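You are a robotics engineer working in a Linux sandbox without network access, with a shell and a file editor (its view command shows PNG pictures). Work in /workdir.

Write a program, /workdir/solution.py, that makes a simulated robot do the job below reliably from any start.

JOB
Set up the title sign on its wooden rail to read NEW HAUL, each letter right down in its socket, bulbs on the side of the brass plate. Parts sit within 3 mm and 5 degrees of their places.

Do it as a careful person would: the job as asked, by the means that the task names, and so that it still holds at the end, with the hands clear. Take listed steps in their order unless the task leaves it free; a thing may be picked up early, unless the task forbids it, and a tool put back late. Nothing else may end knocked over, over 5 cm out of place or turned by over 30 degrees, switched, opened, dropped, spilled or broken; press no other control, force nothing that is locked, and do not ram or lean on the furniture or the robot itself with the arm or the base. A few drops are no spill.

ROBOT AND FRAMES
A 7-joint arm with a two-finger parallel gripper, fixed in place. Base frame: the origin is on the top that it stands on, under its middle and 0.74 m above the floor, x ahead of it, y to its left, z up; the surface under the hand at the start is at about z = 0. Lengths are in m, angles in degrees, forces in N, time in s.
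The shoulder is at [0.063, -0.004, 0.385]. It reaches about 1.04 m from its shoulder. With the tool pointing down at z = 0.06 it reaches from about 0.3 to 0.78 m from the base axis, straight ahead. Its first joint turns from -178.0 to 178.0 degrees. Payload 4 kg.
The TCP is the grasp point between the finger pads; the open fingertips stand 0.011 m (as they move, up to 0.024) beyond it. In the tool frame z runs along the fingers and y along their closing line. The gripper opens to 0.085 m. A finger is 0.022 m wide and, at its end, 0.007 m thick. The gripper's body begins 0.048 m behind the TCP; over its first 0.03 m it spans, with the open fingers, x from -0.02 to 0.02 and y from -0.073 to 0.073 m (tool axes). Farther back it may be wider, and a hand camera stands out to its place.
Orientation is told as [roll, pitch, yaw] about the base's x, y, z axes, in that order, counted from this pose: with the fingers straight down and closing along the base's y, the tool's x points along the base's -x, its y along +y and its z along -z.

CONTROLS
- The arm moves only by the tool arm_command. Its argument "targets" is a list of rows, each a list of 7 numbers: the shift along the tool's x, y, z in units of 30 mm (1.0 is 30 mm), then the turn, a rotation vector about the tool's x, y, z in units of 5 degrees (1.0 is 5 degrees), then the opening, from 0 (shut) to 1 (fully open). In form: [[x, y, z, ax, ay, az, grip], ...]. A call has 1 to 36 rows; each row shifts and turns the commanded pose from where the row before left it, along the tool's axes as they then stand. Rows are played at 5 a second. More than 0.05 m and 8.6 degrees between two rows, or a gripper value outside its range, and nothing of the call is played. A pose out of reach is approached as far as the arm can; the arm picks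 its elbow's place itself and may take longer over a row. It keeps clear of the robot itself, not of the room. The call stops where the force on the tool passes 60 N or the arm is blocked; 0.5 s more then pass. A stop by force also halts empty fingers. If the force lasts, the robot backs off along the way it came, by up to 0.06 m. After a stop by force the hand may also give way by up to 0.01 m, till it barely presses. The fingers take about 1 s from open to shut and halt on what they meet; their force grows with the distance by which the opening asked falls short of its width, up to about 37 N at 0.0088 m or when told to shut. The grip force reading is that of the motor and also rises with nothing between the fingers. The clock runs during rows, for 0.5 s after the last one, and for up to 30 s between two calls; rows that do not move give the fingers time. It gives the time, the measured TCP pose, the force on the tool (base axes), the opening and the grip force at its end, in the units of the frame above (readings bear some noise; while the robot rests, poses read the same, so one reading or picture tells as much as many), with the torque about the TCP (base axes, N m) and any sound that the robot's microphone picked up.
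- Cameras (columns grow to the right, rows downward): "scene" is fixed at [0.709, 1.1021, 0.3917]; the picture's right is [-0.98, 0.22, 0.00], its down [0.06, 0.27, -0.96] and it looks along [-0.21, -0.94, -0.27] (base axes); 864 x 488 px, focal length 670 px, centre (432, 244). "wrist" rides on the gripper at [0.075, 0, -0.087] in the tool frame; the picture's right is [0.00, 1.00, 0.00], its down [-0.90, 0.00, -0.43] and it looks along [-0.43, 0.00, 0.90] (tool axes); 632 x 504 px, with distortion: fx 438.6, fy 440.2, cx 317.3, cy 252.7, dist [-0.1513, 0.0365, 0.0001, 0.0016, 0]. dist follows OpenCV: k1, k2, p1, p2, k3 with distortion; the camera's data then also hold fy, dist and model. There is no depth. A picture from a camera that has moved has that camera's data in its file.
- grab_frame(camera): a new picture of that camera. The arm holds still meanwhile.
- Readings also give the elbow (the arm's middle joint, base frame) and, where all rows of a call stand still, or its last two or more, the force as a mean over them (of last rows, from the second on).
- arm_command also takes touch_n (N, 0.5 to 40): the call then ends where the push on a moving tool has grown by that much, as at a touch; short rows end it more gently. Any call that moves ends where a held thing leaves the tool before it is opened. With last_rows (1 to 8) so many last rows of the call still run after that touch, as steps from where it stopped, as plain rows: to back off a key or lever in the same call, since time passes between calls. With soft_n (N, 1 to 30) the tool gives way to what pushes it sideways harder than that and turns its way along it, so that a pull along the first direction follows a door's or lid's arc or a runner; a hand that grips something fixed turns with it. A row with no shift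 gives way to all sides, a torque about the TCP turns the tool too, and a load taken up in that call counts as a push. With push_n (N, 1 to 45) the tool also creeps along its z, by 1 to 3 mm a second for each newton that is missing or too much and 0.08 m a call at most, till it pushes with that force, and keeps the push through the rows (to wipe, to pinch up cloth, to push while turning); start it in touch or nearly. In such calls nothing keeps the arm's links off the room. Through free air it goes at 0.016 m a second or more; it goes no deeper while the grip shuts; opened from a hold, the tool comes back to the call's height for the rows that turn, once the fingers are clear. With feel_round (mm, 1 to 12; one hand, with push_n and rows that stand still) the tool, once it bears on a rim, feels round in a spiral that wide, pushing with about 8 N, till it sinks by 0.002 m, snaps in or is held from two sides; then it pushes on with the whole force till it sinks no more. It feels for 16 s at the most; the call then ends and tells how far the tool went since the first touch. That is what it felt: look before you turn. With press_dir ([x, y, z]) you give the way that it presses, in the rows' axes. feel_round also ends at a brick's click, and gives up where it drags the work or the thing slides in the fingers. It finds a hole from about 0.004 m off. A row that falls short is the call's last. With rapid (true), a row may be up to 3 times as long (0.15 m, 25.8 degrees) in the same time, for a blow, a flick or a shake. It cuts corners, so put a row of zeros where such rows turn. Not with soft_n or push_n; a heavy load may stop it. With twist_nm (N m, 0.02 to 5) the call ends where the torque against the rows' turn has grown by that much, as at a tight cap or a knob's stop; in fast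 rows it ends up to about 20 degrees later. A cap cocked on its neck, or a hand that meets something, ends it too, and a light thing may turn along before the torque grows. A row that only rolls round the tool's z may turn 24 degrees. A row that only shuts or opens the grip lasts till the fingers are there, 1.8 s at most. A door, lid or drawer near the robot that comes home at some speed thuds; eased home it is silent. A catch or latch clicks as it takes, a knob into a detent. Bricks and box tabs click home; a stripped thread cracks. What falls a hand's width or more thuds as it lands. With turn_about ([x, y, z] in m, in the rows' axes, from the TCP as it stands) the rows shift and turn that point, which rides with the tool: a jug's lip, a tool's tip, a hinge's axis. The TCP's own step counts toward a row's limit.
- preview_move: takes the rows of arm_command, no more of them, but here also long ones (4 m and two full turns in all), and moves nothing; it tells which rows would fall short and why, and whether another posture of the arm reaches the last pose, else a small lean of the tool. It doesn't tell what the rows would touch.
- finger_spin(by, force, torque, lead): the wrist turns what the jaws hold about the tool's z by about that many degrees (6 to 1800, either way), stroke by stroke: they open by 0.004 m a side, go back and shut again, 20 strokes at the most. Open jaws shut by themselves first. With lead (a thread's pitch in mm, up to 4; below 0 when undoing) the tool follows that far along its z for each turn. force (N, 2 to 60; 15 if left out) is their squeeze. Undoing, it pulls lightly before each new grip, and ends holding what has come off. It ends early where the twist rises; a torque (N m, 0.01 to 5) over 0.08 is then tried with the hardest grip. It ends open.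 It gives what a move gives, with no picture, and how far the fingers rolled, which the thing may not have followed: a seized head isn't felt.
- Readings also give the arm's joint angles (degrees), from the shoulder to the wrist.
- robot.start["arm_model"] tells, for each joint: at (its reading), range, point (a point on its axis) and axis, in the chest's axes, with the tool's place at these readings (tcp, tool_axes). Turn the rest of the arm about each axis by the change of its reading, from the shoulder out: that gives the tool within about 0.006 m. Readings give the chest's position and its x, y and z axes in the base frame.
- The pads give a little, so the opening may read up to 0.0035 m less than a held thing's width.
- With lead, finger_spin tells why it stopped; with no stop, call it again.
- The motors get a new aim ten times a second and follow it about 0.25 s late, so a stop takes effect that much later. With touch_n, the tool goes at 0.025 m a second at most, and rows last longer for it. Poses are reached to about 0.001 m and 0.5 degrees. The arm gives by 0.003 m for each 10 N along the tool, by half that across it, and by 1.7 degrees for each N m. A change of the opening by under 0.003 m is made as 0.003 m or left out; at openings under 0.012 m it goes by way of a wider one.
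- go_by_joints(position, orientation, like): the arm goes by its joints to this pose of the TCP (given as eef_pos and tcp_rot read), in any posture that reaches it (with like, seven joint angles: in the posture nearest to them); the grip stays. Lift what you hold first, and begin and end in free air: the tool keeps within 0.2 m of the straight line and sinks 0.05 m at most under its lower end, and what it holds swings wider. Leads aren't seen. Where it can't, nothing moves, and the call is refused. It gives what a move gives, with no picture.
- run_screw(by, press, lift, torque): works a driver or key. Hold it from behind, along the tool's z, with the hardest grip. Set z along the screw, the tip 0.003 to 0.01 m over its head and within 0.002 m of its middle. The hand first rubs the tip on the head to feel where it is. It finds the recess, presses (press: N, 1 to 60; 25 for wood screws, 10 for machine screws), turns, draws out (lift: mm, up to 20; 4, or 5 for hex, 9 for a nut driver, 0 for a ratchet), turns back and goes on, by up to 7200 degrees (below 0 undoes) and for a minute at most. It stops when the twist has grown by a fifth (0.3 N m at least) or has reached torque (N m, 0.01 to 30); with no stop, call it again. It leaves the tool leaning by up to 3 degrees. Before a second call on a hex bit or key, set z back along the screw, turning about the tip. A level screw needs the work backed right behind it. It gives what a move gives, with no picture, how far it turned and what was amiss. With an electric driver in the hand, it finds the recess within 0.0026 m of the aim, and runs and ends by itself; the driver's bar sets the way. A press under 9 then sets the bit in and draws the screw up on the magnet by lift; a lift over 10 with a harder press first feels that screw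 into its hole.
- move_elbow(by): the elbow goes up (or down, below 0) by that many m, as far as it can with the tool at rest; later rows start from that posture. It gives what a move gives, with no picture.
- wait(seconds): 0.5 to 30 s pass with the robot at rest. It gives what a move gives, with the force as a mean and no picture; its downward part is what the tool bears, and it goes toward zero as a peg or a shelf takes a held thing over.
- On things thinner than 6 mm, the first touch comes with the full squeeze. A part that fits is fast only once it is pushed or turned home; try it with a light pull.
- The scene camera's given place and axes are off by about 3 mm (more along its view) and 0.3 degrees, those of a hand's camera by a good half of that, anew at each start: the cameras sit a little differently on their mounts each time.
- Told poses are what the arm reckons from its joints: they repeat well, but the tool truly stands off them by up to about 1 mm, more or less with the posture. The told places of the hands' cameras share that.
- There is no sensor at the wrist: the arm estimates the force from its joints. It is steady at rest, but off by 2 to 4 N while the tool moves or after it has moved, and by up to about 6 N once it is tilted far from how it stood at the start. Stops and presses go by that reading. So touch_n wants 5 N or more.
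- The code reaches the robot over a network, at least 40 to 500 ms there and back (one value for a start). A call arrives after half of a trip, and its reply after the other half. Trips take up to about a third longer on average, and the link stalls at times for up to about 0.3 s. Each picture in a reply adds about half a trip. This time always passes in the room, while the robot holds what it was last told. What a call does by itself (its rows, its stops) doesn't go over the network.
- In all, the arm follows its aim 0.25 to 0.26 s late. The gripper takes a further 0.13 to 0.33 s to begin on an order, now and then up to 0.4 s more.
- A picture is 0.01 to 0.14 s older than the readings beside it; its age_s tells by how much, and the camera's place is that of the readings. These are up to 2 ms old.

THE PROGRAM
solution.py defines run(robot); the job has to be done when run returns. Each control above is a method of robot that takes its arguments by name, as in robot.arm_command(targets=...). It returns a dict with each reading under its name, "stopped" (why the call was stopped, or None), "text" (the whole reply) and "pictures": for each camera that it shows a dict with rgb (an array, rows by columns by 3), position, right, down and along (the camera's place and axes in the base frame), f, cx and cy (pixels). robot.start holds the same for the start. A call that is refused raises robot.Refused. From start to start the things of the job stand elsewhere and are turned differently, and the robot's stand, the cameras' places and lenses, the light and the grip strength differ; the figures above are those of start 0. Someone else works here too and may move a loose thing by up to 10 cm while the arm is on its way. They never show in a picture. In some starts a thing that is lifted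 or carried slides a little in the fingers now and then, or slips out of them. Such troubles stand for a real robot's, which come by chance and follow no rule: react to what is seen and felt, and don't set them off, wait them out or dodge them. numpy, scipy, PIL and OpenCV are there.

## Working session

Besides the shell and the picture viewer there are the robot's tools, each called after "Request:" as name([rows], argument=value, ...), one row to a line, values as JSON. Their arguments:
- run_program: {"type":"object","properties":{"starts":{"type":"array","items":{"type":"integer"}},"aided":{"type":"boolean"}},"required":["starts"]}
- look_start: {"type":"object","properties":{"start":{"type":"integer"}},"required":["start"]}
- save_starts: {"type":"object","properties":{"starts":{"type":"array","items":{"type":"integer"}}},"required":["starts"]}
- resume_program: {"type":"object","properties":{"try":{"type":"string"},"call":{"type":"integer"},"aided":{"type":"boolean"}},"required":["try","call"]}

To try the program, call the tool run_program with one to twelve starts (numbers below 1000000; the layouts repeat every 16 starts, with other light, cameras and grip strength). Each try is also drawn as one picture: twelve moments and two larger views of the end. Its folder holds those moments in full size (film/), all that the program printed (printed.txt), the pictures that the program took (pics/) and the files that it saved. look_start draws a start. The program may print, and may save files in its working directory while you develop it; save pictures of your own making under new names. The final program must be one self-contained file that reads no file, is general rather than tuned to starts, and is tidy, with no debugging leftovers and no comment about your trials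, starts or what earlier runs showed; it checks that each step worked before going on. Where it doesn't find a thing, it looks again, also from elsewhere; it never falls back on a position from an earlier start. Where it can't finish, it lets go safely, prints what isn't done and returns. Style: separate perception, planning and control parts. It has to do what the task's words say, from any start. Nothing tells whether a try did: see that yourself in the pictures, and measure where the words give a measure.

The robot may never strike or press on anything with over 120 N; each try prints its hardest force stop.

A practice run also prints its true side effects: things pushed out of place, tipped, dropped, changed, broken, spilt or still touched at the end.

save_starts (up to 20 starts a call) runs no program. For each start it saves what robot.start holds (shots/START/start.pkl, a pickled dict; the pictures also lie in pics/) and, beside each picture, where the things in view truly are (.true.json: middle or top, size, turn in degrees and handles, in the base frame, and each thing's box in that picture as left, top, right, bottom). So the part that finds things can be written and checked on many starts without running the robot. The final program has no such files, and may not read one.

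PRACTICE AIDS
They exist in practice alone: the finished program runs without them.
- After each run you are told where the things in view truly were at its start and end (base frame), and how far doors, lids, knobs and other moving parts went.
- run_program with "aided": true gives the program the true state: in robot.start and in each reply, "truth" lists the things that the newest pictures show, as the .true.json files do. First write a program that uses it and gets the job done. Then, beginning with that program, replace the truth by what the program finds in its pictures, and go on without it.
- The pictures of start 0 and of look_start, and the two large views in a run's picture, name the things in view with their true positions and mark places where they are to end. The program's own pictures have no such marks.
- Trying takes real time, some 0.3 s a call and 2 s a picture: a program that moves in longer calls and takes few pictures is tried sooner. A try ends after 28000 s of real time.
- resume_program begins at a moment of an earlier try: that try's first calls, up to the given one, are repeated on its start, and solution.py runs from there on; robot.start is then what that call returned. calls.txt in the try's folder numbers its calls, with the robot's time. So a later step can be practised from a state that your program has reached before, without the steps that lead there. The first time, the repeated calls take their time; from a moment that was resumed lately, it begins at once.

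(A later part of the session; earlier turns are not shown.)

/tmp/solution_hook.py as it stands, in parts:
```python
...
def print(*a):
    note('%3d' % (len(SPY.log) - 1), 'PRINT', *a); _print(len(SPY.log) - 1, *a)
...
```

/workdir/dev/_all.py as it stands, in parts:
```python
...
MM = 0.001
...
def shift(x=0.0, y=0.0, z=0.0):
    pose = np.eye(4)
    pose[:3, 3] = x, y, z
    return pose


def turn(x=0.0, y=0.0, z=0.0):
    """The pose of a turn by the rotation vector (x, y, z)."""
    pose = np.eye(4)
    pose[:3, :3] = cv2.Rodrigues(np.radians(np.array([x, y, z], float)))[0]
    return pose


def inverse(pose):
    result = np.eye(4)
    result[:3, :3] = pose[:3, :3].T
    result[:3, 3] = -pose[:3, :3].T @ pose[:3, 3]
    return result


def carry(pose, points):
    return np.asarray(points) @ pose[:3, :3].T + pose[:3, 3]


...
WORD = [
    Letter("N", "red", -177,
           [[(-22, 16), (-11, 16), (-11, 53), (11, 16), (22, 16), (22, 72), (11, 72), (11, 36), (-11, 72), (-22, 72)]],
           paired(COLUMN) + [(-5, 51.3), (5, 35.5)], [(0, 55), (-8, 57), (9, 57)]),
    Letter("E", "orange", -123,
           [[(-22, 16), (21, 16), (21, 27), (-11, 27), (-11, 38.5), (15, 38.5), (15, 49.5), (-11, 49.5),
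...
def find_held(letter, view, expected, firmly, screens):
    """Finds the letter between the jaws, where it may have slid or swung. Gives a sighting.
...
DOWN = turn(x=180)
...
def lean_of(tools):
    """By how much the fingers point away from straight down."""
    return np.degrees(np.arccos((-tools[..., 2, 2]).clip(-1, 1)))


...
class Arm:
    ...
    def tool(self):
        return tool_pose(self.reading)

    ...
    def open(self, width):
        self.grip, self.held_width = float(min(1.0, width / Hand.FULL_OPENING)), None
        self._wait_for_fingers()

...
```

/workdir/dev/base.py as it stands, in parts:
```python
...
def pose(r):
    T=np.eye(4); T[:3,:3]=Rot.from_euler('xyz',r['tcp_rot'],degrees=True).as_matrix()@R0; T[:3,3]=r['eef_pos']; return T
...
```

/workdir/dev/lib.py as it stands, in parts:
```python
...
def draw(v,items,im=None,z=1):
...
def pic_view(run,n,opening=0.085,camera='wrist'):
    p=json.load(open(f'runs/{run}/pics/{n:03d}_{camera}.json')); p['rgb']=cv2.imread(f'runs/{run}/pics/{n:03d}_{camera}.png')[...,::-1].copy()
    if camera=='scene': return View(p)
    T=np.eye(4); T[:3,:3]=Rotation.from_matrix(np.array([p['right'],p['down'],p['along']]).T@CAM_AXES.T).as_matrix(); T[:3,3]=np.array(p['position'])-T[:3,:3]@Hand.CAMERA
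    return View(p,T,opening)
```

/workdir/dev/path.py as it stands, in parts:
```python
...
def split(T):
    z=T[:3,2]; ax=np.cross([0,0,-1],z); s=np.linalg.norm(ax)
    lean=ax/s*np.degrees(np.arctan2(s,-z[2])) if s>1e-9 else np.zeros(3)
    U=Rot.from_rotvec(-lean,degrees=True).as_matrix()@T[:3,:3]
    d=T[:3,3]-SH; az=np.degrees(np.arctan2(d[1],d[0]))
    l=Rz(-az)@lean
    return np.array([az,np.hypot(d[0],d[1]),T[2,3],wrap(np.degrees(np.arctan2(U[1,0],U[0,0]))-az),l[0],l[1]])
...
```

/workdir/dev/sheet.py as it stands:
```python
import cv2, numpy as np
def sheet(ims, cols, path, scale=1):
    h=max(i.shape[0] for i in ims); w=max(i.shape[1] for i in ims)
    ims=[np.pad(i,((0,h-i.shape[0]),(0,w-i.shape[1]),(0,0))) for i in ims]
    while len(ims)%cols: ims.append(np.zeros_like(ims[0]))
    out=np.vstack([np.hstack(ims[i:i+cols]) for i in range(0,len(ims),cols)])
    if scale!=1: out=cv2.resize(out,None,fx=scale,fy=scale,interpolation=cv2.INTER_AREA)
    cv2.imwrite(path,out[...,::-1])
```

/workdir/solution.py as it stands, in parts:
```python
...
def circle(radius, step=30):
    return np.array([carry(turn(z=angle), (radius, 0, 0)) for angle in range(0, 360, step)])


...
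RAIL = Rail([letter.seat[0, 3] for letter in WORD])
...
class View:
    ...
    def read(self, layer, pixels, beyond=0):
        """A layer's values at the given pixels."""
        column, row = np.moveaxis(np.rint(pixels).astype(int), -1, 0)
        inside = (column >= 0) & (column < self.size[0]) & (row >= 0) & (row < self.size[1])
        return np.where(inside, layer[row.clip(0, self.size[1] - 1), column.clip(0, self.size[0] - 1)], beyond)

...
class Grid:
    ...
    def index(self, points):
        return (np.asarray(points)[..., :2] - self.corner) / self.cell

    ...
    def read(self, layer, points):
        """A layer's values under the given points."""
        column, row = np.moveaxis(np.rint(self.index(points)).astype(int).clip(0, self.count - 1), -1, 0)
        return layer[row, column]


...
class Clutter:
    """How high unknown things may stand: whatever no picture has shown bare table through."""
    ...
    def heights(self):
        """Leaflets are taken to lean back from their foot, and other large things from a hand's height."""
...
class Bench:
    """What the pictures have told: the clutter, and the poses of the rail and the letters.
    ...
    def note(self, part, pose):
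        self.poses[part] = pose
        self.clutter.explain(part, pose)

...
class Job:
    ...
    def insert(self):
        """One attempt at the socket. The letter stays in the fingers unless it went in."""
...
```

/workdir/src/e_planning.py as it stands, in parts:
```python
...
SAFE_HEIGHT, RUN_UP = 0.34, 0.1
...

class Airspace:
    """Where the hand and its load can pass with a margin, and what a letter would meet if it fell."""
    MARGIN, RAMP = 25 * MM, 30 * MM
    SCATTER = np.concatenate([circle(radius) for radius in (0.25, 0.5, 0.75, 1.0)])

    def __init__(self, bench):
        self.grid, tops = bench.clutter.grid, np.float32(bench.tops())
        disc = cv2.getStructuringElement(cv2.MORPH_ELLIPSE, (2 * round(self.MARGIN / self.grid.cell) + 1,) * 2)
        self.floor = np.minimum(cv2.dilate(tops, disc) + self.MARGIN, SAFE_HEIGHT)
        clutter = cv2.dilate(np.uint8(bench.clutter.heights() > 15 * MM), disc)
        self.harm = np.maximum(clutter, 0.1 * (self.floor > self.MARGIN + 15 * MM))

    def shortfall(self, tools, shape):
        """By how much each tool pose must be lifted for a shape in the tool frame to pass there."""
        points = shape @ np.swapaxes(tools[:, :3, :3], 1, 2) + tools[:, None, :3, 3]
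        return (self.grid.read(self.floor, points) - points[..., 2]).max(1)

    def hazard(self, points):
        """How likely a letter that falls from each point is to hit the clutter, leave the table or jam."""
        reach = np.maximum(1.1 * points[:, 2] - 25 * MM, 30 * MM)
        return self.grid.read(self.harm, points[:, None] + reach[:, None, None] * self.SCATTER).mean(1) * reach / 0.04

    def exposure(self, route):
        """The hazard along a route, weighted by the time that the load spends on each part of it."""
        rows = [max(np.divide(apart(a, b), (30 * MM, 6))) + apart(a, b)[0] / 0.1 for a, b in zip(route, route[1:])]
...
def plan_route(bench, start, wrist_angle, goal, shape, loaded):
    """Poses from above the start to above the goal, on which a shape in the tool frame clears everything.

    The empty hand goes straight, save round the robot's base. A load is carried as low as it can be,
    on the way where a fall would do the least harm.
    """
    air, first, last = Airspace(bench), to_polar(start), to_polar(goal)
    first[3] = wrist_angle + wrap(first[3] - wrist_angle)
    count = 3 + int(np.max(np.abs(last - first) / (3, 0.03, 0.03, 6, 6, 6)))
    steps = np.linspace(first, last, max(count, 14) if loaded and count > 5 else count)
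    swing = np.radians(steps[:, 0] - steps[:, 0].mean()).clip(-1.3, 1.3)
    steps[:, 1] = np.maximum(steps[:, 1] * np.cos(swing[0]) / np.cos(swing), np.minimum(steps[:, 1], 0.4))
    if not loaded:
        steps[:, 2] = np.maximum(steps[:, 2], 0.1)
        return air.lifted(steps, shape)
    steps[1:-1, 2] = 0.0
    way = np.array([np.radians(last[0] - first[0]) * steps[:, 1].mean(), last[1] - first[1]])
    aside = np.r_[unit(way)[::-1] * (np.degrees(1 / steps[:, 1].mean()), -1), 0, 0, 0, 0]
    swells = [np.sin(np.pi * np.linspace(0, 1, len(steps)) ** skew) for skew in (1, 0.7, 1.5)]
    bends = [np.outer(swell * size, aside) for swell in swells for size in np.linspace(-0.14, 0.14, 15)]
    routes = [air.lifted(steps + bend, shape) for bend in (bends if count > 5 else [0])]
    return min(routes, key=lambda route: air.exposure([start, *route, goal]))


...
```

```bash
cd /workdir && cat dev/lib.py | head -80; echo ------; cat dev/slips.py | head -60; echo -----; grep -n "class View" -A70 src/c_perception.py; grep -n "def find_held" -A40 src/d_parts.py; grep -n "grips\|class Letter" src/b_models.py
```

```text
import sys,pickle,json,glob,time,os
sys.path.insert(0,'dev')
from sheet import sheet
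_src=''.join(open(f).read() for f in sorted(glob.glob('/workdir/src/*.py')))
open('/workdir/dev/_all.py','w').write(_src)
from _all import *
np.set_printoptions(precision=3,suppress=True,linewidth=200)
def tool_of(r):
    T=np.eye(4); T[:3,:3]=Rotation.from_euler('xyz',r['tcp_rot'],degrees=True).as_matrix()@np.diag([-1.,1,-1]); T[:3,3]=r['eef_pos']; return T
def load(run,pick=lambda t:True):
    L=pickle.load(open(f'runs/{run}/log.pkl','rb')); out=[]; last=L[0]
    for r in L[1:]:
        if 'eef_pos' in r: last=r
        if r.get('pictures') and 'wrist' in r['pictures'] and pick(r.get('tag','')):
            v=View(r['pictures']['wrist'],tool_of(last),last['gripper_width']); v.tag=r.get('tag'); v.truth=r.get('truth'); v.reading=last; out.append(v)
    return L,out
PAL=np.array([(0,0,0),(200,200,200),(50,50,50),(90,50,40),(150,130,90),(255,0,0),(255,128,0),(255,255,0),(0,200,0),(0,200,200),(0,60,255),(160,0,255),(255,130,200)],np.uint8)
def u8(v,g=0.7): return (255*(v.image/255)**g).astype(np.uint8)
LET={l.colour:l for l in WORD}
def true_poses(truth):
    o={}
    for t in truth:
        n=t['name'].split()[0]
        if 'sign letter' in t['name']: o[n]=shift(t['centre'][0],t['centre'][1],t['centre'][2]-0.036)@turn(z=t['yaw'])
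        if t['name']=='sign rail': o['rail']=shift(*t['centre'][:2])@turn(z=t['yaw'])
    return o
def draw(v,items,im=None,z=1):
    im=cv2.resize(u8(v),None,fx=z,fy=z,interpolation=cv2.INTER_CUBIC) if im is None else im
    for part,pose in items:
        e=part.edges; s=np.linspace(0,1,40 if part is not RAIL else 150)[:,None,None]; X=(e[:,0]+(e[:,1]-e[:,0])*s).reshape(-1,3)
        X=X[in_sight(v,part,pose,X)]; uv=np.rint((v.project(carry(pose,X))+.5)*z-.5).astype(int)
        ok=(uv>=0).all(1)&(uv[:,0]<im.shape[1])&(uv[:,1]<im.shape[0]); im[uv[ok,1],uv[ok,0]]=(255,255,255)
        if part is not RAIL:
            for b in (v.project(carry(pose,part.bulbs[in_sight(v,part,pose,part.bulbs)]))+.5)*z-.5: cv2.circle(im,np.int32(b+.5),1,(255,0,255),-1)
    return im
CAM_AXES=np.array([[0,1,0],[-0.9026,0,-0.4305],[-0.4305,0,0.9026]]).T
def pic_view(run,n,opening=0.085,camera='wrist'):
    p=json.load(open(f'runs/{run}/pics/{n:03d}_{camera}.json')); p['rgb']=cv2.imread(f'runs/{run}/pics/{n:03d}_{camera}.png')[...,::-1].copy()
    if camera=='scene': return View(p)
    T=np.eye(4); T[:3,:3]=Rotation.from_matrix(np.array([p['right'],p['down'],p['along']]).T@CAM_AXES.T).as_matrix(); T[:3,3]=np.array(p['position'])-T[:3,:3]@Hand.CAMERA
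    return View(p,T,opening)
------
from lib import *
# every hold: grasp width, duration, path length, how it ended
rows=[]
for run in sys.argv[1:]:
    L=pickle.load(open(f'runs/{run}/log.pkl','rb')); held=None; out=[]
    for i,r in enumerate(L[1:],1):
        if 'eef_pos' not in r: continue
        if r['tag'].endswith('shut') and r['gripper_width']>0.012: held=dict(t=r['clock'],w=r['gripper_width'],p=np.array(r['eef_pos']),d=0,F=r['grip_force'],z0=r['eef_pos'][2]); last=held['p']
        elif held:
            p=np.array(r['eef_pos']); held['d']+=np.linalg.norm(p-last); last=p
            drop=r['gripper_width']<held['w']-0.006
            if drop or r['tag'].endswith('open'):
                out.append('%s%.0f:%.0fs'%('X' if drop else '',held['w']*1e3,r['clock']-held['t'])+(' z%.0f d%.0f %s|'%((p[2]-held['z0'])*1e3,held['d']*1e3,r['tag'].replace('insert','i').replace('park','p')+('/w' if r['call']=='wait' else '')) if drop else '')); F=held['F']; held=None
    print(run,'F%.0f'%F,' '.join(out))
-----
55:class View:
56-    """A picture without distortion, with its camera's pose and the kind of thing at each pixel."""
57-
58-    def __init__(self, picture, tool=None, opening=None, error=(0, 0, 0), like=None):
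59-        height, width = picture["rgb"].shape[:2]
60-        border = 40 if "dist" in picture else 0
61-        self.size = width + 2 * border, height + 2 * border
62-        self.focal, self.centre = picture["f"], np.array(self.size) / 2
63-        lens = np.array([[self.focal, 0, picture["cx"] - 0.5],
64-                         [0, picture.get("fy", self.focal), picture["cy"] - 0.5], [0, 0, 1]])
65-        self.pinhole = np.array([[self.focal, 0, self.centre[0]], [0, self.focal, self.centre[1]], [0, 0, 1]])
66-        u, v = cv2.initUndistortRectifyMap(lens, np.array(picture.get("dist", [0.0] * 5)), None, self.pinhole,
67-                                           self.size, cv2.CV_32FC1)
68-        self.image = cv2.remap(picture["rgb"].astype(np.float32), u, v, cv2.INTER_CUBIC,
69-                               borderMode=cv2.BORDER_REPLICATE).clip(0, 255)
70-        self.pose = shift(*picture["position"])
71-        axes = np.array([picture["right"], picture["down"], picture["along"]]).T
72-        self.pose[:3, :3] = Rotation.from_matrix(axes).as_matrix()
73-        self.tool = tool
74-        self.correct(error)
75-        self.outside = (u < 2) | (u > width - 3) | (v < 2) | (v > height - 3)
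76-        self.hand = None if tool is None else Hand(opening)
77-        self.hidden = self.outside if tool is None else self.outside | self.cover(carry(tool, self.hand.pieces), 3)
78-        self.tint, self.level, self.bare_kinds = self._classify(like)
79-        self.kinds = np.where(self.hidden, HIDDEN, self.bare_kinds).astype(np.uint8)
80-
81-    def correct(self, error):
82-        """Allows for a camera that sees things off their places by an error along its own axes."""
83-        self.pose = self.pose @ inverse(shift(*error))
84-        self.eye = self.pose[:3, 3]
85-
86-    def _classify(self, like):
87-        smooth = cv2.GaussianBlur(self.image, (0, 0), 0.9) + 3
88-        tint, value = np.log(smooth[..., [0, 2]] / smooth[..., [1]]), smooth.max(2)
89-        table_tint, level = table_colour(tint[~self.hidden][::3], value[~self.hidden][::3], like)
90-        tint, value = tint - table_tint, value / level
91-        cell = np.int32(tint.clip(-2.9, 2.9) * 100 + 300.5)
92-        kinds = tint_chart()[cell[..., 1], cell[..., 0]]
93-        reddish = (kinds == KINDS.index("red")) | (kinds == KINDS.index("orange"))
94-        kinds[reddish & (value < 0.6) & (np.linalg.norm(tint, axis=2) < 0.7)] = WOOD
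95-        kinds[(kinds == WOOD) & (value > 0.9)] = OTHER
96-        kinds[value < np.choose(kinds.clip(WOOD - 1, TABLE + 1) - WOOD + 1, (0.4, 0.18, 0.3, 0.13))] = DARK
97-        kinds[self.outside] = HIDDEN
98-        return table_tint, level, kinds
99-
100-    def texture(self):
101-        """The products xx, xy and yy of the picture's slopes, with the dark parts brought up."""
102-        smooth = cv2.GaussianBlur(np.sqrt(self.image * np.float32(self.level)), (0, 0), 1.5)
103-        y, x = np.gradient(smooth, axis=(0, 1))
104-        return np.dstack([(x * x).sum(2), (x * y).sum(2), (y * y).sum(2)])
105-
106-    def project(self, points):
107-        local = carry(inverse(self.pose), points)
108-        return self.centre + self.focal * local[..., :2] / np.maximum(local[..., 2:], 5 * MM)
109-
110-    def scale(self, point):
111-        """Pixels per m at a point."""
112-        return self.focal / max((point - self.eye) @ self.pose[:3, 2], 5 * MM)
113-
114-    def ground(self, pixel, z):
115-        """Where a pixel's sight line comes down to the height z."""
116-        ray = self.pose[:3, :3] @ np.r_[(pixel - self.centre) / self.focal, 1]
117-        return self.eye + ray * (z - self.eye[2]) / min(ray[2], -1e-3)
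118-
119-    def cover(self, pieces, grow=0):
120-        """The pixels that convex pieces, given by their corners, cover."""
121-        mask = paint(np.zeros(self.size[::-1], np.uint8), self.project(pieces))
122-        return cv2.dilate(mask, np.ones((2 * grow + 1, 2 * grow + 1), np.uint8)).astype(bool)
123-
124-    def read(self, layer, pixels, beyond=0):
125-        """A layer's values at the given pixels."""
295:def find_held(letter, view, expected, firmly, screens):
296-    """Finds the letter between the jaws, where it may have slid or swung. Gives a sighting.
297-
298-    firmly says that the expected pose has been measured in the hand before; since then the letter
299-    can only have moved in the plane of the pads.
300-    """
301-    def best_of(poses):
302-        spread = HELD * (1, 0.1, 1, 0.1, 1, 0.1) if firmly else HELD
303-        return max((confirm_letter(letter, pose, [view], spread, screens, True) for pose in poses),
304-                   key=lambda sighting: sighting.merit)
305-
306-    in_hand = inverse(view.tool) @ expected
307-    unmoved = confirm_letter(letter, expected, [view], HELD * (0.06 if firmly else 0.3), screens, True)
308-    centred = view.tool @ shift(y=(inverse(view.tool) @ unmoved.pose - in_hand)[1, 3])
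309-    slid = best_of(rank_by_edges(letter, expected, [view], centred @ SLIDES @ in_hand, screens, True)[:5])
310-    if max(slid.support, unmoved.support) < 0.7:
311-        slid = best_of([slid.pose, *match_swings(letter, view, in_hand)])
312-    return slid if slid.merit > unmoved.merit + 0.03 else unmoved
313-
314-
315-# ======================================================================================
316-# Perception: the rail and everything else on the table
317-# ======================================================================================
318-
319-def find_rail(views, near, screens=(), facing=None):
320-    """Searches for the rail round a point. Gives its pose, or None.
321-
322-    Its front is told by the brass plate and the middle socket, or else kept as in the pose facing.
323-    """
324-    grid = Grid(near, 1.5, 5 * MM)
325-    inner, outer = np.zeros((2, len(KINDS)), np.float32)
326-    inner[[WOOD, OTHER, TABLE]], outer[[WOOD, DARK, TABLE]] = (1, -0.1, -1), (-0.8, -0.4, 0.3)
327-    seen = [view.from_above(view.kinds, grid, 22 * MM) for view in views]
328-    layers = sum(np.dstack([inner[kinds], outer[kinds]]) for kinds in seen)
329-    layers /= np.maximum(sum(kinds != HIDDEN for kinds in seen), 1)[..., None]
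330-    half, best_score, best = 50, -np.inf, None
331-    cells = np.stack(np.meshgrid(*[np.arange(-half, half + 1) * grid.cell] * 2), -1)
332-    for yaw in range(0, 180, 2):
333-        beyond = (np.abs(cells @ turn(z=yaw)[:2, :2]) - (RAIL.LENGTH / 2, RAIL.WIDTH / 2)).max(2)
334-        shape = np.dstack([beyond < 0, (beyond > 6 * MM) & (beyond < 30 * MM)]).astype(np.float32)
335-        _, score, _, (column, row) = cv2.minMaxLoc(cv2.matchTemplate(layers.astype(np.float32), shape, cv2.TM_CCORR))
14:class Letter:
21:    def __init__(self, name, colour, socket, outline, bulbs, grips):
34:        self.grips = [(x * MM, z * MM) for x, z in grips]
```

```bash
cd /workdir && cat src/b_models.py; cat dev/hook.py; cat dev/story.py | head -60
```

```text
# ======================================================================================
# Part models. A part's x runs the way one reads, its y to the back, its z up.
# ======================================================================================

def mirrored(half):
    return half + [(-x, z) for x, z in reversed(half) if x]


def paired(half):
    return half + [(-x, z) for x, z in half if x]


class Letter:
    """A coloured letter with bulbs on its front, on a black foot. Figures come in mm."""
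    HEIGHT, THICKNESS = 72 * MM, 18 * MM
    FOOT_LENGTH, FOOT_WIDTH, FOOT_HEIGHT = 48 * MM, 24 * MM, 16 * MM
    BULB_RADIUS = 2.8 * MM
    MIDDLE = np.array([0, 0, 36 * MM])

    def __init__(self, name, colour, socket, outline, bulbs, grips):
        self.name, self.colour = name, colour
        loops = [[(x * MM, z * MM) for x, z in loop] for loop in outline]
        half = self.THICKNESS / 2
        x, y = self.FOOT_LENGTH / 2, self.FOOT_WIDTH / 2
        foot = [(-x, 2 * MM), (x, 2 * MM), (x, self.FOOT_HEIGHT), (-x, self.FOOT_HEIGHT)]
        self.foot = Solid(foot, -y, y)
        self.strokes = [Solid(piece, -half, half) for piece in trapezoids(loops)]
        self.solids = [self.foot] + self.strokes
        self.pieces = np.array([solid.corners for solid in self.solids])
        self.hull = [box(-x, x, -y, y, 0, self.FOOT_HEIGHT), box(-x, x, -y, half, 0, self.HEIGHT)]
        self.edges = np.array(sum((prism_edges(loop, -half, half) for loop in loops), prism_edges(foot, -y, y)))
        self.bulbs = np.array([(x * MM, -half - 1.8 * MM, z * MM) for x, z in bulbs])
        self.grips = [(x * MM, z * MM) for x, z in grips]
        self.corners = np.unique(np.r_[self.edges.reshape(-1, 3), self.hull[0].corners], axis=0)
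        self.surface = np.array(list(itertools.product(np.linspace(-x, x, 5), (-y, y), np.linspace(0, self.HEIGHT, 5))))
        self.seat = None if socket is None else shift(socket * MM, 0, Rail.HEIGHT - Rail.SOCKET_DEPTH)


class Rail:
    LENGTH, WIDTH, HEIGHT = 430 * MM, 70 * MM, 30 * MM
    SOCKET_LENGTH, SOCKET_WIDTH, SOCKET_DEPTH = 49.2 * MM, 25.2 * MM, 12 * MM
    MIDDLE = np.array([0, 0, 15 * MM])
    name = "rail"

    def __init__(self, sockets):
        x, y, top, floor = self.LENGTH / 2, self.WIDTH / 2, self.HEIGHT, self.HEIGHT - self.SOCKET_DEPTH
        dx, dy = self.SOCKET_LENGTH / 2, self.SOCKET_WIDTH / 2
        edges = prism_edges([(-x, 3 * MM), (x, 3 * MM), (x, top), (-x, top)], -y, y)
        for at in sockets:
            edges += rectangle(at - dx, at + dx, -dy, dy, top) + rectangle(at - dx, at + dx, -dy, dy, floor)
            edges += rectangle(at - 12 * MM, at + 12 * MM, -4 * MM, 4 * MM, floor + 0.3 * MM)
        self.edges = np.array(edges)
        walls = np.array([-x] + [at + side for at in sockets for side in (-dx, dx)] + [x]).reshape(-1, 2)
        self.solids = [box(-x, x, -y, y, 3 * MM, floor), box(-x, x, -y, -dy, floor, top),
                       box(-x, x, dy, y, floor, top)] + [box(a, b, -dy, dy, floor, top) for a, b in walls]
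        self.hull = [box(-x, x, -y, y, 0, top)]
        self.contacts = np.array([(at, 0, floor) for at in sockets])


class Hand:
    """The gripper's shape at an opening, in the tool frame."""
    FULL_OPENING = 85 * MM
    CAMERA, CAMERA_SLANT = np.array([75, 0, -87]) * MM, 25.5

    def __init__(self, opening):
        h = opening / MM / 2
        tip = np.sqrt(57.1 ** 2 - (h - 5.5) ** 2) - 33.1
        finger = [(11, [(h, tip), (h + 7, tip), (h + 7, tip - 38), (h, tip - 38)]),
                  (8, [(h + 7, tip - 3), (h + 14, tip - 6), (h + 18, tip - 38), (h + 7, tip - 38)]),
                  (20, [(h + 1, tip - 39), (h + 18, tip - 36), (40, -90), (6, -90)]),
                  (14, [(h + 14, tip - 39), (h + 34, tip - 40), (72, -82), (40, -90)])]
        links = [(depth, [(side * y, z) for y, z in corners]) for depth, corners in finger for side in (-1, 1)]
        self.tip = tip * MM
        self.pieces = np.array([[(x, y, z) for x in (-depth, depth) for y, z in corners]
                                for depth, corners in links]) * MM
        self.hull = [box(*np.c_[pad.min(0), pad.max(0)].ravel()) for pad in self.pieces[:2]]
        points = [(x, *point) for depth, corners in links for x in (-depth, 0, depth) for a, b in ring(corners)
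                  for point in np.linspace(a, b, 2 + int(np.hypot(*np.subtract(a, b)) / 11))[1:]]
        for z, radius in ((-80, 25), (-103, 39), (-137, 49), (-180, 49), (-230, 49), (-300, 52)):
            points += [(radius * np.cos(a), radius * np.sin(a), z) for a in np.radians(range(0, 360, 24))]
        points += itertools.product((58, 78, 98), (-16, 0, 16), (-80, -100, -120))
        points += itertools.product((-58, -35), (-16, 0, 16), (-83, -121))
        points += itertools.product((-20, 0, 20), (-12, 0, 12), (-62,))
        self.surface = np.array(points) * MM


COLUMN = [(16.5, z) for z in (21.5, 36.3, 51, 65.7)]
LEFT_COLUMN = [(-x, z) for x, z in COLUMN]
WORD = [
    Letter("N", "red", -177,
           [[(-22, 16), (-11, 16), (-11, 53), (11, 16), (22, 16), (22, 72), (11, 72), (11, 36), (-11, 72), (-22, 72)]],
           paired(COLUMN) + [(-5, 51.3), (5, 35.5)], [(0, 55), (-8, 57), (9, 57)]),
    Letter("E", "orange", -123,
           [[(-22, 16), (21, 16), (21, 27), (-11, 27), (-11, 38.5), (15, 38.5), (15, 49.5), (-11, 49.5),
             (-11, 61.3), (21, 61.3), (21, 72), (-22, 72)]],
           LEFT_COLUMN + [(-1, 66), (14, 66), (3, 44), (-1, 21.5), (14, 21.5)], [(0, 57), (-9, 57), (7, 57)]),
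    Letter("W", "yellow", -69, [mirrored([(0, 40.8), (6, 16), (16, 16), (23, 72), (13, 72), (9, 39.5), (4.5, 58)])],
           paired([(17, 66), (14.6, 45), (11, 23), (0, 51)]), [(0, 55), (-9, 57), (9, 57)]),
    Letter("H", "green", 15, [mirrored([(11, 38.5), (11, 16), (22, 16), (22, 72), (11, 72), (11, 49.5)])],
           paired(COLUMN + [(0, 44)]), [(-6, 55), (6, 55), (-11, 57), (11, 57)]),
    Letter("A", "teal", 69,
           [mirrored([(7.8, 28.3), (11.2, 16), (22, 16), (7, 72)]), mirrored([(5.2, 38.2), (0, 58.4)])],
           paired([(0, 65.5), (6, 53.5), (10, 38), (0, 32.5), (15, 21.5)]),
           [(0, 55), (-6, 55), (6, 55), (-9, 40), (9, 40)]),
    Letter("U", "blue", 123, [mirrored([(13, 16), (22, 25), (22, 72), (11, 72), (11, 27)])],
           paired([(16.5, 65.5), (16.5, 49.5), (16.5, 33.5), (7, 21)]), [(-12, 55), (12, 55)]),
    Letter("L", "purple", 177, [[(-22, 16), (20, 16), (20, 27), (-11, 27), (-11, 72), (-22, 72)]],
           LEFT_COLUMN + [(-1, 21.5), (14, 21.5)], [(-12, 55), (-16, 57), (-16, 42)]),
]
SPARE = Letter("M", "pink", None,
               [mirrored([(0, 32.4), (11, 53.6), (11, 16), (22, 16), (22, 72), (11, 72), (0, 49.3)])],
               paired(COLUMN + [(0, 40.2)]), [(0, 55), (-9, 57), (9, 57)])
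RAIL = Rail([letter.seat[0, 3] for letter in WORD])


# ---- development hook: logs every call ----
import pickle, time, traceback, sys
class Spy:
    def __init__(self, robot):
        self.r = robot; self.start = robot.start; self.Refused = robot.Refused; self.log = [robot.start]
    def __getattr__(self, name):
        f = getattr(self.r, name)
        def call(**k):
            r = f(**k)
            fr = sys._getframe(1); names = []
            while fr:
                if fr.f_code.co_name in ('pick', 'park', 'insert', 'survey', 'search', 'inspect', 'aim', 'let_go', 'go', 'move', 'rise', 'open', 'shut'): names.append(fr.f_code.co_name)
                fr = fr.f_back
            r['tag'] = '/'.join(names[::-1]); r['call'] = name; r['args'] = k
            self.log.append(r); return r
        return call
NOTES = []
def note(*a): NOTES.append(' '.join(str(x) for x in a))
def _wrap(name, show):
    f = globals()[name]
    def g(*a, **k):
        r = f(*a, **k)
        note('%3d' % (len(SPY.log) - 1), name, show(r, *a)); return r
    globals()[name] = g
_U = np.array([1e3, 1e3, 1e3, 1, 1, 1])
def _f(v): return '[' + ' '.join('%.1f' % x for x in v) + ']'
def _s(s): return 'None' if s is None else 'ov %.2f sup %.2f shown %.1f bulbs %.0f lead %.0f at %s' % (s.overlap, s.support, s.shown, s.bulbs, s.lead, _f(offset(np.eye(4), s.pose) * _U))
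for _n in ('find_standing', 'find_fallen', 'find_at_socket'): _wrap(_n, lambda r, l, *a: l.name + ' ' + _s(r))
_wrap('track_letter', lambda r, l, p, *a: l.name + ' ' + _s(r) + ' moved ' + _f(offset(p, r.pose) * _U))
_wrap('find_held', lambda r, l, v, p, *a: l.name + ' ov %.2f sup %.2f' % (r.overlap, r.support) + ' moved ' + _f(offset(p, r.pose) * _U))
_wrap('refit_rail', lambda r, p, *a: 'sup %.2f moved ' % r[1] + _f(offset(p, r[0]) * _U))
_wrap('plan_transfer', lambda t, b, l, *a: l.name + (' NONE' if t.grasp is None else ' seat %s cost %.1f hold %s roll %.0f open %.0f' % (t.seating, t.cost, _f(offset(DOWN, t.grasp.hold) * _U), apart(t.grasp.hold, t.grasp.approach)[1], t.grasp.opening * 1e3)))
_print = print
def print(*a):
    note('%3d' % (len(SPY.log) - 1), 'PRINT', *a); _print(len(SPY.log) - 1, *a)
_run = run
def run(robot):
    global SPY
    SPY = Spy(robot)
    try:
        _run(SPY)
    except Exception:
        _print(traceback.format_exc())
    _print('calls', len(SPY.log), 'clock', [r['clock'] for r in SPY.log if 'clock' in r][-1], 'cpu %.0f' % time.process_time())
    open('notes.txt', 'w').write('\n'.join(NOTES) + '\n')
    pickle.dump(SPY.log, open('log.pkl', 'wb'))
_wrap('is_down', lambda r, s, p: ('yes ' if r else 'NO ') + _f(offset(s, p) * _U))
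_wrap('best_transfer', lambda t, b, l, goals, *a: l.name + ' goals %d cost %.2f' % (len(goals), t.cost))
_wrap('plan_put', lambda r, b, l, *a: l.name + (' None' if r is None else ' seat' if r[1] else ' stand' if is_upright(r[0]) else ' lay'))
import sys,re
run=sys.argv[1]; a,b=(int(sys.argv[2]),int(sys.argv[3])) if len(sys.argv)>3 else (0,9999); out=[]
for line in open(f'runs/{run}/notes.txt'):
    w=line.split(); n=int(w[0])
    if not a<=n<=b: continue
    if w[1]=='plan_transfer':
        if w[3]=='NONE': out.append(f'\n{n} {w[2]} none')
        else: out.append(f'\n{n} {w[2]} {"seat" if w[4]=="True" else "park"} c{w[6]} o{w[-1]}')
    elif w[1]=='plan_put' and w[3]!='seat': out.append('>'+w[3])
    elif w[1]=='plan_drag': out.append('drag '+' '.join(w[3:6]))
    elif w[1]=='PRINT': out.append(f'!{n} '+' '.join(w[3:])[:22])
    elif w[1] in('track_letter','find_held'):
        m=[float(x) for x in re.findall(r'moved \[(.*)\]',line)[0].split()]; d=sum(x*x for x in m[:3])**.5; r=sum(x*x for x in m[3:])**.5
        if float(w[4])<.75 or float(w[6])<.7 or d>4.5 or r>4: out.append(f'{w[1][:1] if w[1][0]=="t" else "h"}{n}({w[4]},{w[6]},{d:.0f}mm,{r:.0f}d)')
    elif w[1]=='find_fallen': out.append('F'+('-' if w[3]=='None' else f'({w[4]},{w[6]},z{w[-4]})'))
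print(' '.join(out))
```

```bash
cd /workdir && cat > dev/n135.py <<'EOF'
from lib import *
N=WORD[0]
def held(run,n,guess=None):
    v=pic_view(run,n,0.017)
    best=None
    for pitch in ((0,) if guess is not None else (-15,0,15)):
      for spin in ((0,) if guess is not None else (0,180)):
        hold=guess if guess is not None else shift(0,0,55*MM)@turn(y=pitch)@DOWN@turn(z=spin)
        s=find_held(N,v,v.tool@inverse(hold),False,[])
        if best is None or s.merit>best.merit: best=s
    hold=inverse(best.pose)@v.tool
    c=carry(best.pose,N.corners)
    print(run,n,'tcp',v.tool[:3,3],'lean %.0f'%lean_of(v.tool),'ov %.2f sup %.2f'%(best.overlap,best.support),'hold at',hold[:3,3]*1e3,'axis',hold[:3,2],'lowest z %.1f'%(c[:,2].min()*1e3),'foot',best.pose[:3,3])
    return hold,v,best
h,v,b=held('046_start135',30)
h2,v2,b2=held('046_start135',41,h)
cv2.imwrite('v/n135.png',np.hstack([draw(v,[(N,b.pose)]),draw(v2,[(N,b2.pose)])])[...,::-1])
r0=shift(.622,.226)@turn(z=-135); r1=shift(.64,.205)@turn(z=-143)
for r in (r0,r1): print('foot in rail frame',carry(inverse(r),carry(b2.pose,N.foot.corners))*1e3)
EOF
python3 dev/n135.py; ls runs/040_start103/pics | head -30; head -45 runs/040_start103/calls.txt | tail -25
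```

```text
046_start135 30 tcp [0.365 0.209 0.097] lean 17 ov 0.99 sup 0.96 hold at [10.787  0.992 58.905] axis [-0.193 -0.006 -0.981] lowest z 36.2 foot [0.379 0.199 0.04 ]
046_start135 41 tcp [0.733 0.348 0.114] lean 19 ov 0.98 sup 0.85 hold at [22.022  0.617 85.629] axis [-0.592  0.011 -0.806] lowest z 16.6 foot [0.736 0.333 0.027]
foot in rail frame [[-179.401   -6.048   18.46 ]
 [-134.267   -8.456   34.618]
 [-139.032  -10.501   47.623]
 [-184.166   -8.093   31.464]
 [-179.463   17.664   22.166]
 [-134.329   15.256   38.325]
 [-139.094   13.211   51.329]
 [-184.228   15.619   35.17 ]]
foot in rail frame [[-175.076  -58.561   18.46 ]
 [-130.046  -54.664   34.618]
 [-134.48   -57.352   47.623]
 [-179.51   -61.249   31.464]
 [-178.437  -35.088   22.166]
 [-133.407  -31.192   38.325]
 [-137.841  -33.88    51.329]
 [-182.871  -37.776   35.17 ]]
000_scene.json
000_scene.png
000_wrist.json
000_wrist.png
004_wrist.json
004_wrist.png
008_wrist.json
008_wrist.png
012_wrist.json
012_wrist.png
019_wrist.json
019_wrist.png
023_wrist.json
023_wrist.png
031_wrist.json
031_wrist.png
038_wrist.json
038_wrist.png
042_wrist.json
042_wrist.png
046_wrist.json
046_wrist.png
047_scene.json
047_scene.png
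050_wrist.json
050_wrist.png
054_wrist.json
054_wrist.png
058_wrist.json
058_wrist.png
21 65.2 s arm_command
22 66.4 s wait
23 66.6 s grab_frame
24 74.0 s arm_command
25 75.9 s arm_command
26 78.9 s arm_command
27 80.1 s wait
28 80.3 s grab_frame
29 85.6 s arm_command
30 86.8 s wait
31 87.0 s grab_frame
32 92.4 s arm_command
33 93.6 s wait
34 93.8 s grab_frame
35 108.3 s grab_frame
36 111.2 s arm_command
37 112.4 s wait
38 112.6 s grab_frame
39 118.1 s arm_command
40 119.3 s wait
41 119.5 s grab_frame
42 125.1 s arm_command
43 126.3 s wait
44 126.5 s grab_frame
45 156.7 s arm_command
```

```bash
cd /workdir && cat > dev/sag.py <<'EOF'
import glob,re,numpy as np
rows=[];n=0
for f in sorted(glob.glob('runs/*/notes.txt')):
    for line in open(f):
        w=line.split()
        if len(w)>6 and w[1]=='find_held':
            m=np.array([float(x) for x in re.findall(r'moved \[(.*)\]',line)[0].split()])
            if float(w[4])<.75 or float(w[6])<.7: continue
            n+=1
            sag=-m[2]+24*abs(np.sin(np.radians(m[4])))
            if sag>10: rows.append((sag,f.split('/')[1],w[0],w[2],m))
print(n,'good looks at a held letter')
for r in sorted(rows,key=lambda r:-r[0]): print('%.0f'%r[0],*r[1:])
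EOF
python3 dev/sag.py | head -70; grep -n "def tops" -A22 src/d_parts.py; grep -n "^SLIDES" -B2 -A4 src/d_parts.py src/c_perception.py
```

```text
3366 good looks at a held letter
37 012_start5 126 H [  7.5  -1.9 -37.   -0.2  -0.3   0.5]
35 018_start42 293 E [-39.3   1.5 -19.9   0.   40.    0.2]
34 021_start58 207 L [  8.   -0.2 -29.4  -0.  -11.1  -0. ]
33 021_start59 276 U [ 36.    1.  -14.4  -0.1 -52.7  -0.4]
33 041_start98 27 N [  4.4   0.7 -30.6  -0.   -5.7   0. ]
33 021_start56 323 A [ -5.8   0.7 -32.5  -0.   -0.6   0. ]
32 018_start36 102 E [-40.    1.8 -17.8   0.2  37.4  -0.1]
30 014_start16 311 E [-43.4  -1.9 -12.7  -0.3  46.8  -0.2]
29 023_start64 109 H [-26.5   0.1 -13.9  -0.   38.    0.3]
28 019_start48 561 L [-14.   -1.1 -20.7   0.5  17.8  -0.2]
27 041_start103 600 L [  2.5   0.9 -26.5   0.1  -0.5  -0. ]
26 036_start85 205 L [  1.5  -0.1 -23.1  -0.1   8.1   0.5]
26 023_start65 209 L [ -2.    0.1 -25.9   0.    0.8  -0. ]
25 036_start78 81 W [ -6.1   0.8 -21.4  -0.2   8.5  -0. ]
24 020_start41 233 W [ -9.4  -0.4 -23.6  -0.    0.   -0. ]
22 016_start28 1745 L [-14.3   1.7 -15.5  -0.3  16.4  -0. ]
22 039_start89 58 E [ -3.   -1.8 -21.6  -0.8  -0.3  -0.4]
21 021_start56 180 N [  5.9   1.3 -17.1   0.8  -9.7  -0.1]
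19 036_start85 358 L [-11.   -0.4 -12.7  -0.2  16.4   0.1]
19 035_start1019 215 H [-10.4   1.3 -12.1   0.7  16.5   0.2]
19 041_start75 406 U [  2.8   0.  -16.2   0.   -5.7   0. ]
18 020_start53 152 A [  0.7   0.5 -16.8   0.   -2.3   0. ]
17 014_start18 880 E [-42.5   0.5  -5.6   0.   28.8  -0.1]
16 013_start25 120 H [ -9.    0.5 -11.4  -0.8  12.2   0. ]
16 011_start1 324 L [ -8.6   0.1 -10.8   0.6  12.5   0. ]
16 021_start59 216 H [ -7.8   0.8 -10.8   0.1  12.1   0.1]
16 018_start39 731 U [  8.6   2.5 -10.5  -0.2 -12.3  -0.4]
15 036_start87 175 A [ -0.3  -0.6 -15.1  -0.3   0.5  -0.1]
15 044_start103 522 L [ -9.3  -0.1 -10.2   0.6  11.9   0.2]
14 036_start86 96 W [  0.5  -0.6 -14.2  -0.   -0.3  -0. ]
14 015_start23 889 L [-8.4  1.  -8.6  0.5 13.  -0.3]
14 020_start52 570 L [ -7.1  -1.4 -10.4   0.2   8.4  -0. ]
13 021_start63 258 A [  0.7   0.4 -12.4   0.   -2.2  -0. ]
13 014_start18 834 E [-43.4  -0.    0.9   0.   34.5  -0. ]
13 020_start41 61 E [-5.3 -0.8 -9.2  0.   8.3 -0. ]
12 011_start1 224 U [  1.7   0.6 -10.9   0.1   3.8   1. ]
12 036_start86 167 A [  1.1  -1.5 -10.6   0.   -4.5   0. ]
11 021_start63 247 A [ -0.2   1.7 -10.7  -0.1  -1.3  -0. ]
11 036_start87 182 A [ -1.6   0.3 -10.9   0.    0.7   0. ]
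11 036_start86 34 N [-0.3 -0.1 -9.2 -0.  -4.7  0. ]
11 018_start42 617 W [-0.1 -0.  -9.  -0.1 -5.1 -0. ]
11 012_start5 171 A [  3.2   1.2 -10.   -0.2  -1.4   0.2]
10 011_start0 97 E [-6.9 -0.4 -6.2 -0.4 10.1 -0. ]
10 012_start5 165 A [-0.  -2.5 -9.5  0.2 -1.9  0.1]
10 036_start76 161 A [-1.2  0.5 -9.7  0.1  1.4  0.1]
503:    def tops(self):
504-        """The height of the parts and the clutter at each cell of the clutter's grid."""
505-        layers = [self.clutter.footprint(part, pose, 0) * carry(pose, part.hull[-1].corners)[:, 2].max()
506-                  for part, pose in self.parts()]
507-        return np.max([self.clutter.heights(), *layers], axis=0)
src/d_parts.py-267-
src/d_parts.py-268-DRIFTS = nudges(np.linspace(-9, 9, 19), np.linspace(-9, 9, 19), 0, 0, 0, np.linspace(-9, 9, 7))
src/d_parts.py:269:SLIDES = nudges(np.arange(-10, 10.1, 0.7), 0, np.arange(-8, 20.1, 1.5), 0, np.arange(-16, 16.1, 1.6), 0)
src/d_parts.py-270-
src/d_parts.py-271-
src/d_parts.py-272-def track_letter(letter, pose, view, screens):
src/d_parts.py-273-    """Fits anew a letter that should be within some mm of a pose. Gives a sighting."""
```

```bash
cd /workdir && rm -rf dev/src_045 && cp -r src dev/src_045 && python3 - <<'EOF'
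p='src/e_planning.py'; s=open(p).read()
old=s[s.index('class Airspace:'):s.index('    def shortfall')]
new='''class Airspace:
    """Where the hand and its load can pass with a margin, and what a letter would meet if it fell.

    A load passes over things with more room than over bare table, since it may sag in the fingers.
    """
    MARGIN, SAG, RAMP = 25 * MM, 15 * MM, 30 * MM
    SCATTER = np.concatenate([circle(radius) for radius in (0.25, 0.5, 0.75, 1.0)])

    def __init__(self, bench, loaded=True):
        self.grid = bench.clutter.grid
        disc = cv2.getStructuringElement(cv2.MORPH_ELLIPSE, (2 * round(self.MARGIN / self.grid.cell) + 1,) * 2)
        tops = cv2.dilate(np.float32(bench.tops()), disc)
        things, clutter = tops > 15 * MM, cv2.dilate(np.uint8(bench.clutter.heights() > 15 * MM), disc)
        self.floor = np.minimum(tops + self.MARGIN + self.SAG * (things & loaded), SAFE_HEIGHT)
        self.harm = np.maximum(clutter, 0.1 * things)

'''
s=s.replace(old,new)
assert s.count('air, first, last = Airspace(bench), to_polar')==1
s=s.replace('air, first, last = Airspace(bench), to_polar','air, first, last = Airspace(bench, loaded), to_polar')
open(p,'w').write(s)
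EOF
diff -r dev/src_045 src; grep -n "Airspace(" src/*.py; dev/build.sh; awk 'length>120' solution.py | wc -l; grep -n "class Grid" -A32 src/*.py | grep -n "def read" -A8; python3 - <<'EOF'
import sys; sys.path.insert(0,'/workdir')
from solution import *
rail=shift(.6,.2)@turn(z=-135); b=Bench(Clutter(rail[:3,3])); b.note(RAIL,rail)
for l in (True,False):
    a=Airspace(b,l); print(l,a.floor.dtype,a.floor.min(),a.floor.max(),a.grid.read(a.floor,rail[None,:3,3]))
EOF
```

```text
diff -r dev/src_045/e_planning.py src/e_planning.py
114,115c114,118
<     """Where the hand and its load can pass with a margin, and what a letter would meet if it fell."""
<     MARGIN, RAMP = 25 * MM, 30 * MM
---
>     """Where the hand and its load can pass with a margin, and what a letter would meet if it fell.
> 
>     A load passes over things with more room than over bare table, since it may sag in the fingers.
>     """
>     MARGIN, SAG, RAMP = 25 * MM, 15 * MM, 30 * MM
118,119c121,122
<     def __init__(self, bench):
<         self.grid, tops = bench.clutter.grid, np.float32(bench.tops())
---
>     def __init__(self, bench, loaded=True):
>         self.grid = bench.clutter.grid
121,123c124,127
<         self.floor = np.minimum(cv2.dilate(tops, disc) + self.MARGIN, SAFE_HEIGHT)
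<         clutter = cv2.dilate(np.uint8(bench.clutter.heights() > 15 * MM), disc)
<         self.harm = np.maximum(clutter, 0.1 * (self.floor > self.MARGIN + 15 * MM))
---
>         tops = cv2.dilate(np.float32(bench.tops()), disc)
>         things, clutter = tops > 15 * MM, cv2.dilate(np.uint8(bench.clutter.heights() > 15 * MM), disc)
>         self.floor = np.minimum(tops + self.MARGIN + self.SAG * (things & loaded), SAFE_HEIGHT)
>         self.harm = np.maximum(clutter, 0.1 * things)
157c161
<     air, first, last = Airspace(bench), to_polar(start), to_polar(goal)
---
>     air, first, last = Airspace(bench, loaded), to_polar(start), to_polar(goal)
src/e_planning.py:161:    air, first, last = Airspace(bench, loaded), to_polar(start), to_polar(goal)
src/e_planning.py:260:    costs += Airspace(bench).hazard(spots + (0, 0, 0.17))
src/e_planning.py:485:    lifts = Airspace(bench).shortfall(tools, shape).clip(0, None)
2117 solution.py
0
14:src/c_perception.py-159-    def read(self, layer, points):
15-src/c_perception.py-160-        """A layer's values under the given points."""
16-src/c_perception.py-161-        column, row = np.moveaxis(np.rint(self.index(points)).astype(int).clip(0, self.count - 1), -1, 0)
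17-src/c_perception.py-162-        return layer[row, column]
18-src/c_perception.py-163-
19-src/c_perception.py-164-
20-src/c_perception.py-165-def paint(canvas, outlines, value=1):
21-src/c_perception.py-166-    """Fills the convex hull of each set of pixels."""
22-src/c_perception.py-167-    for outline in np.int32(np.clip(outlines, -9999, 9999) * 16):
True float64 0.06999999970197678 0.34 [0.07]
False float64 0.054999999701976776 0.34 [0.055]
```

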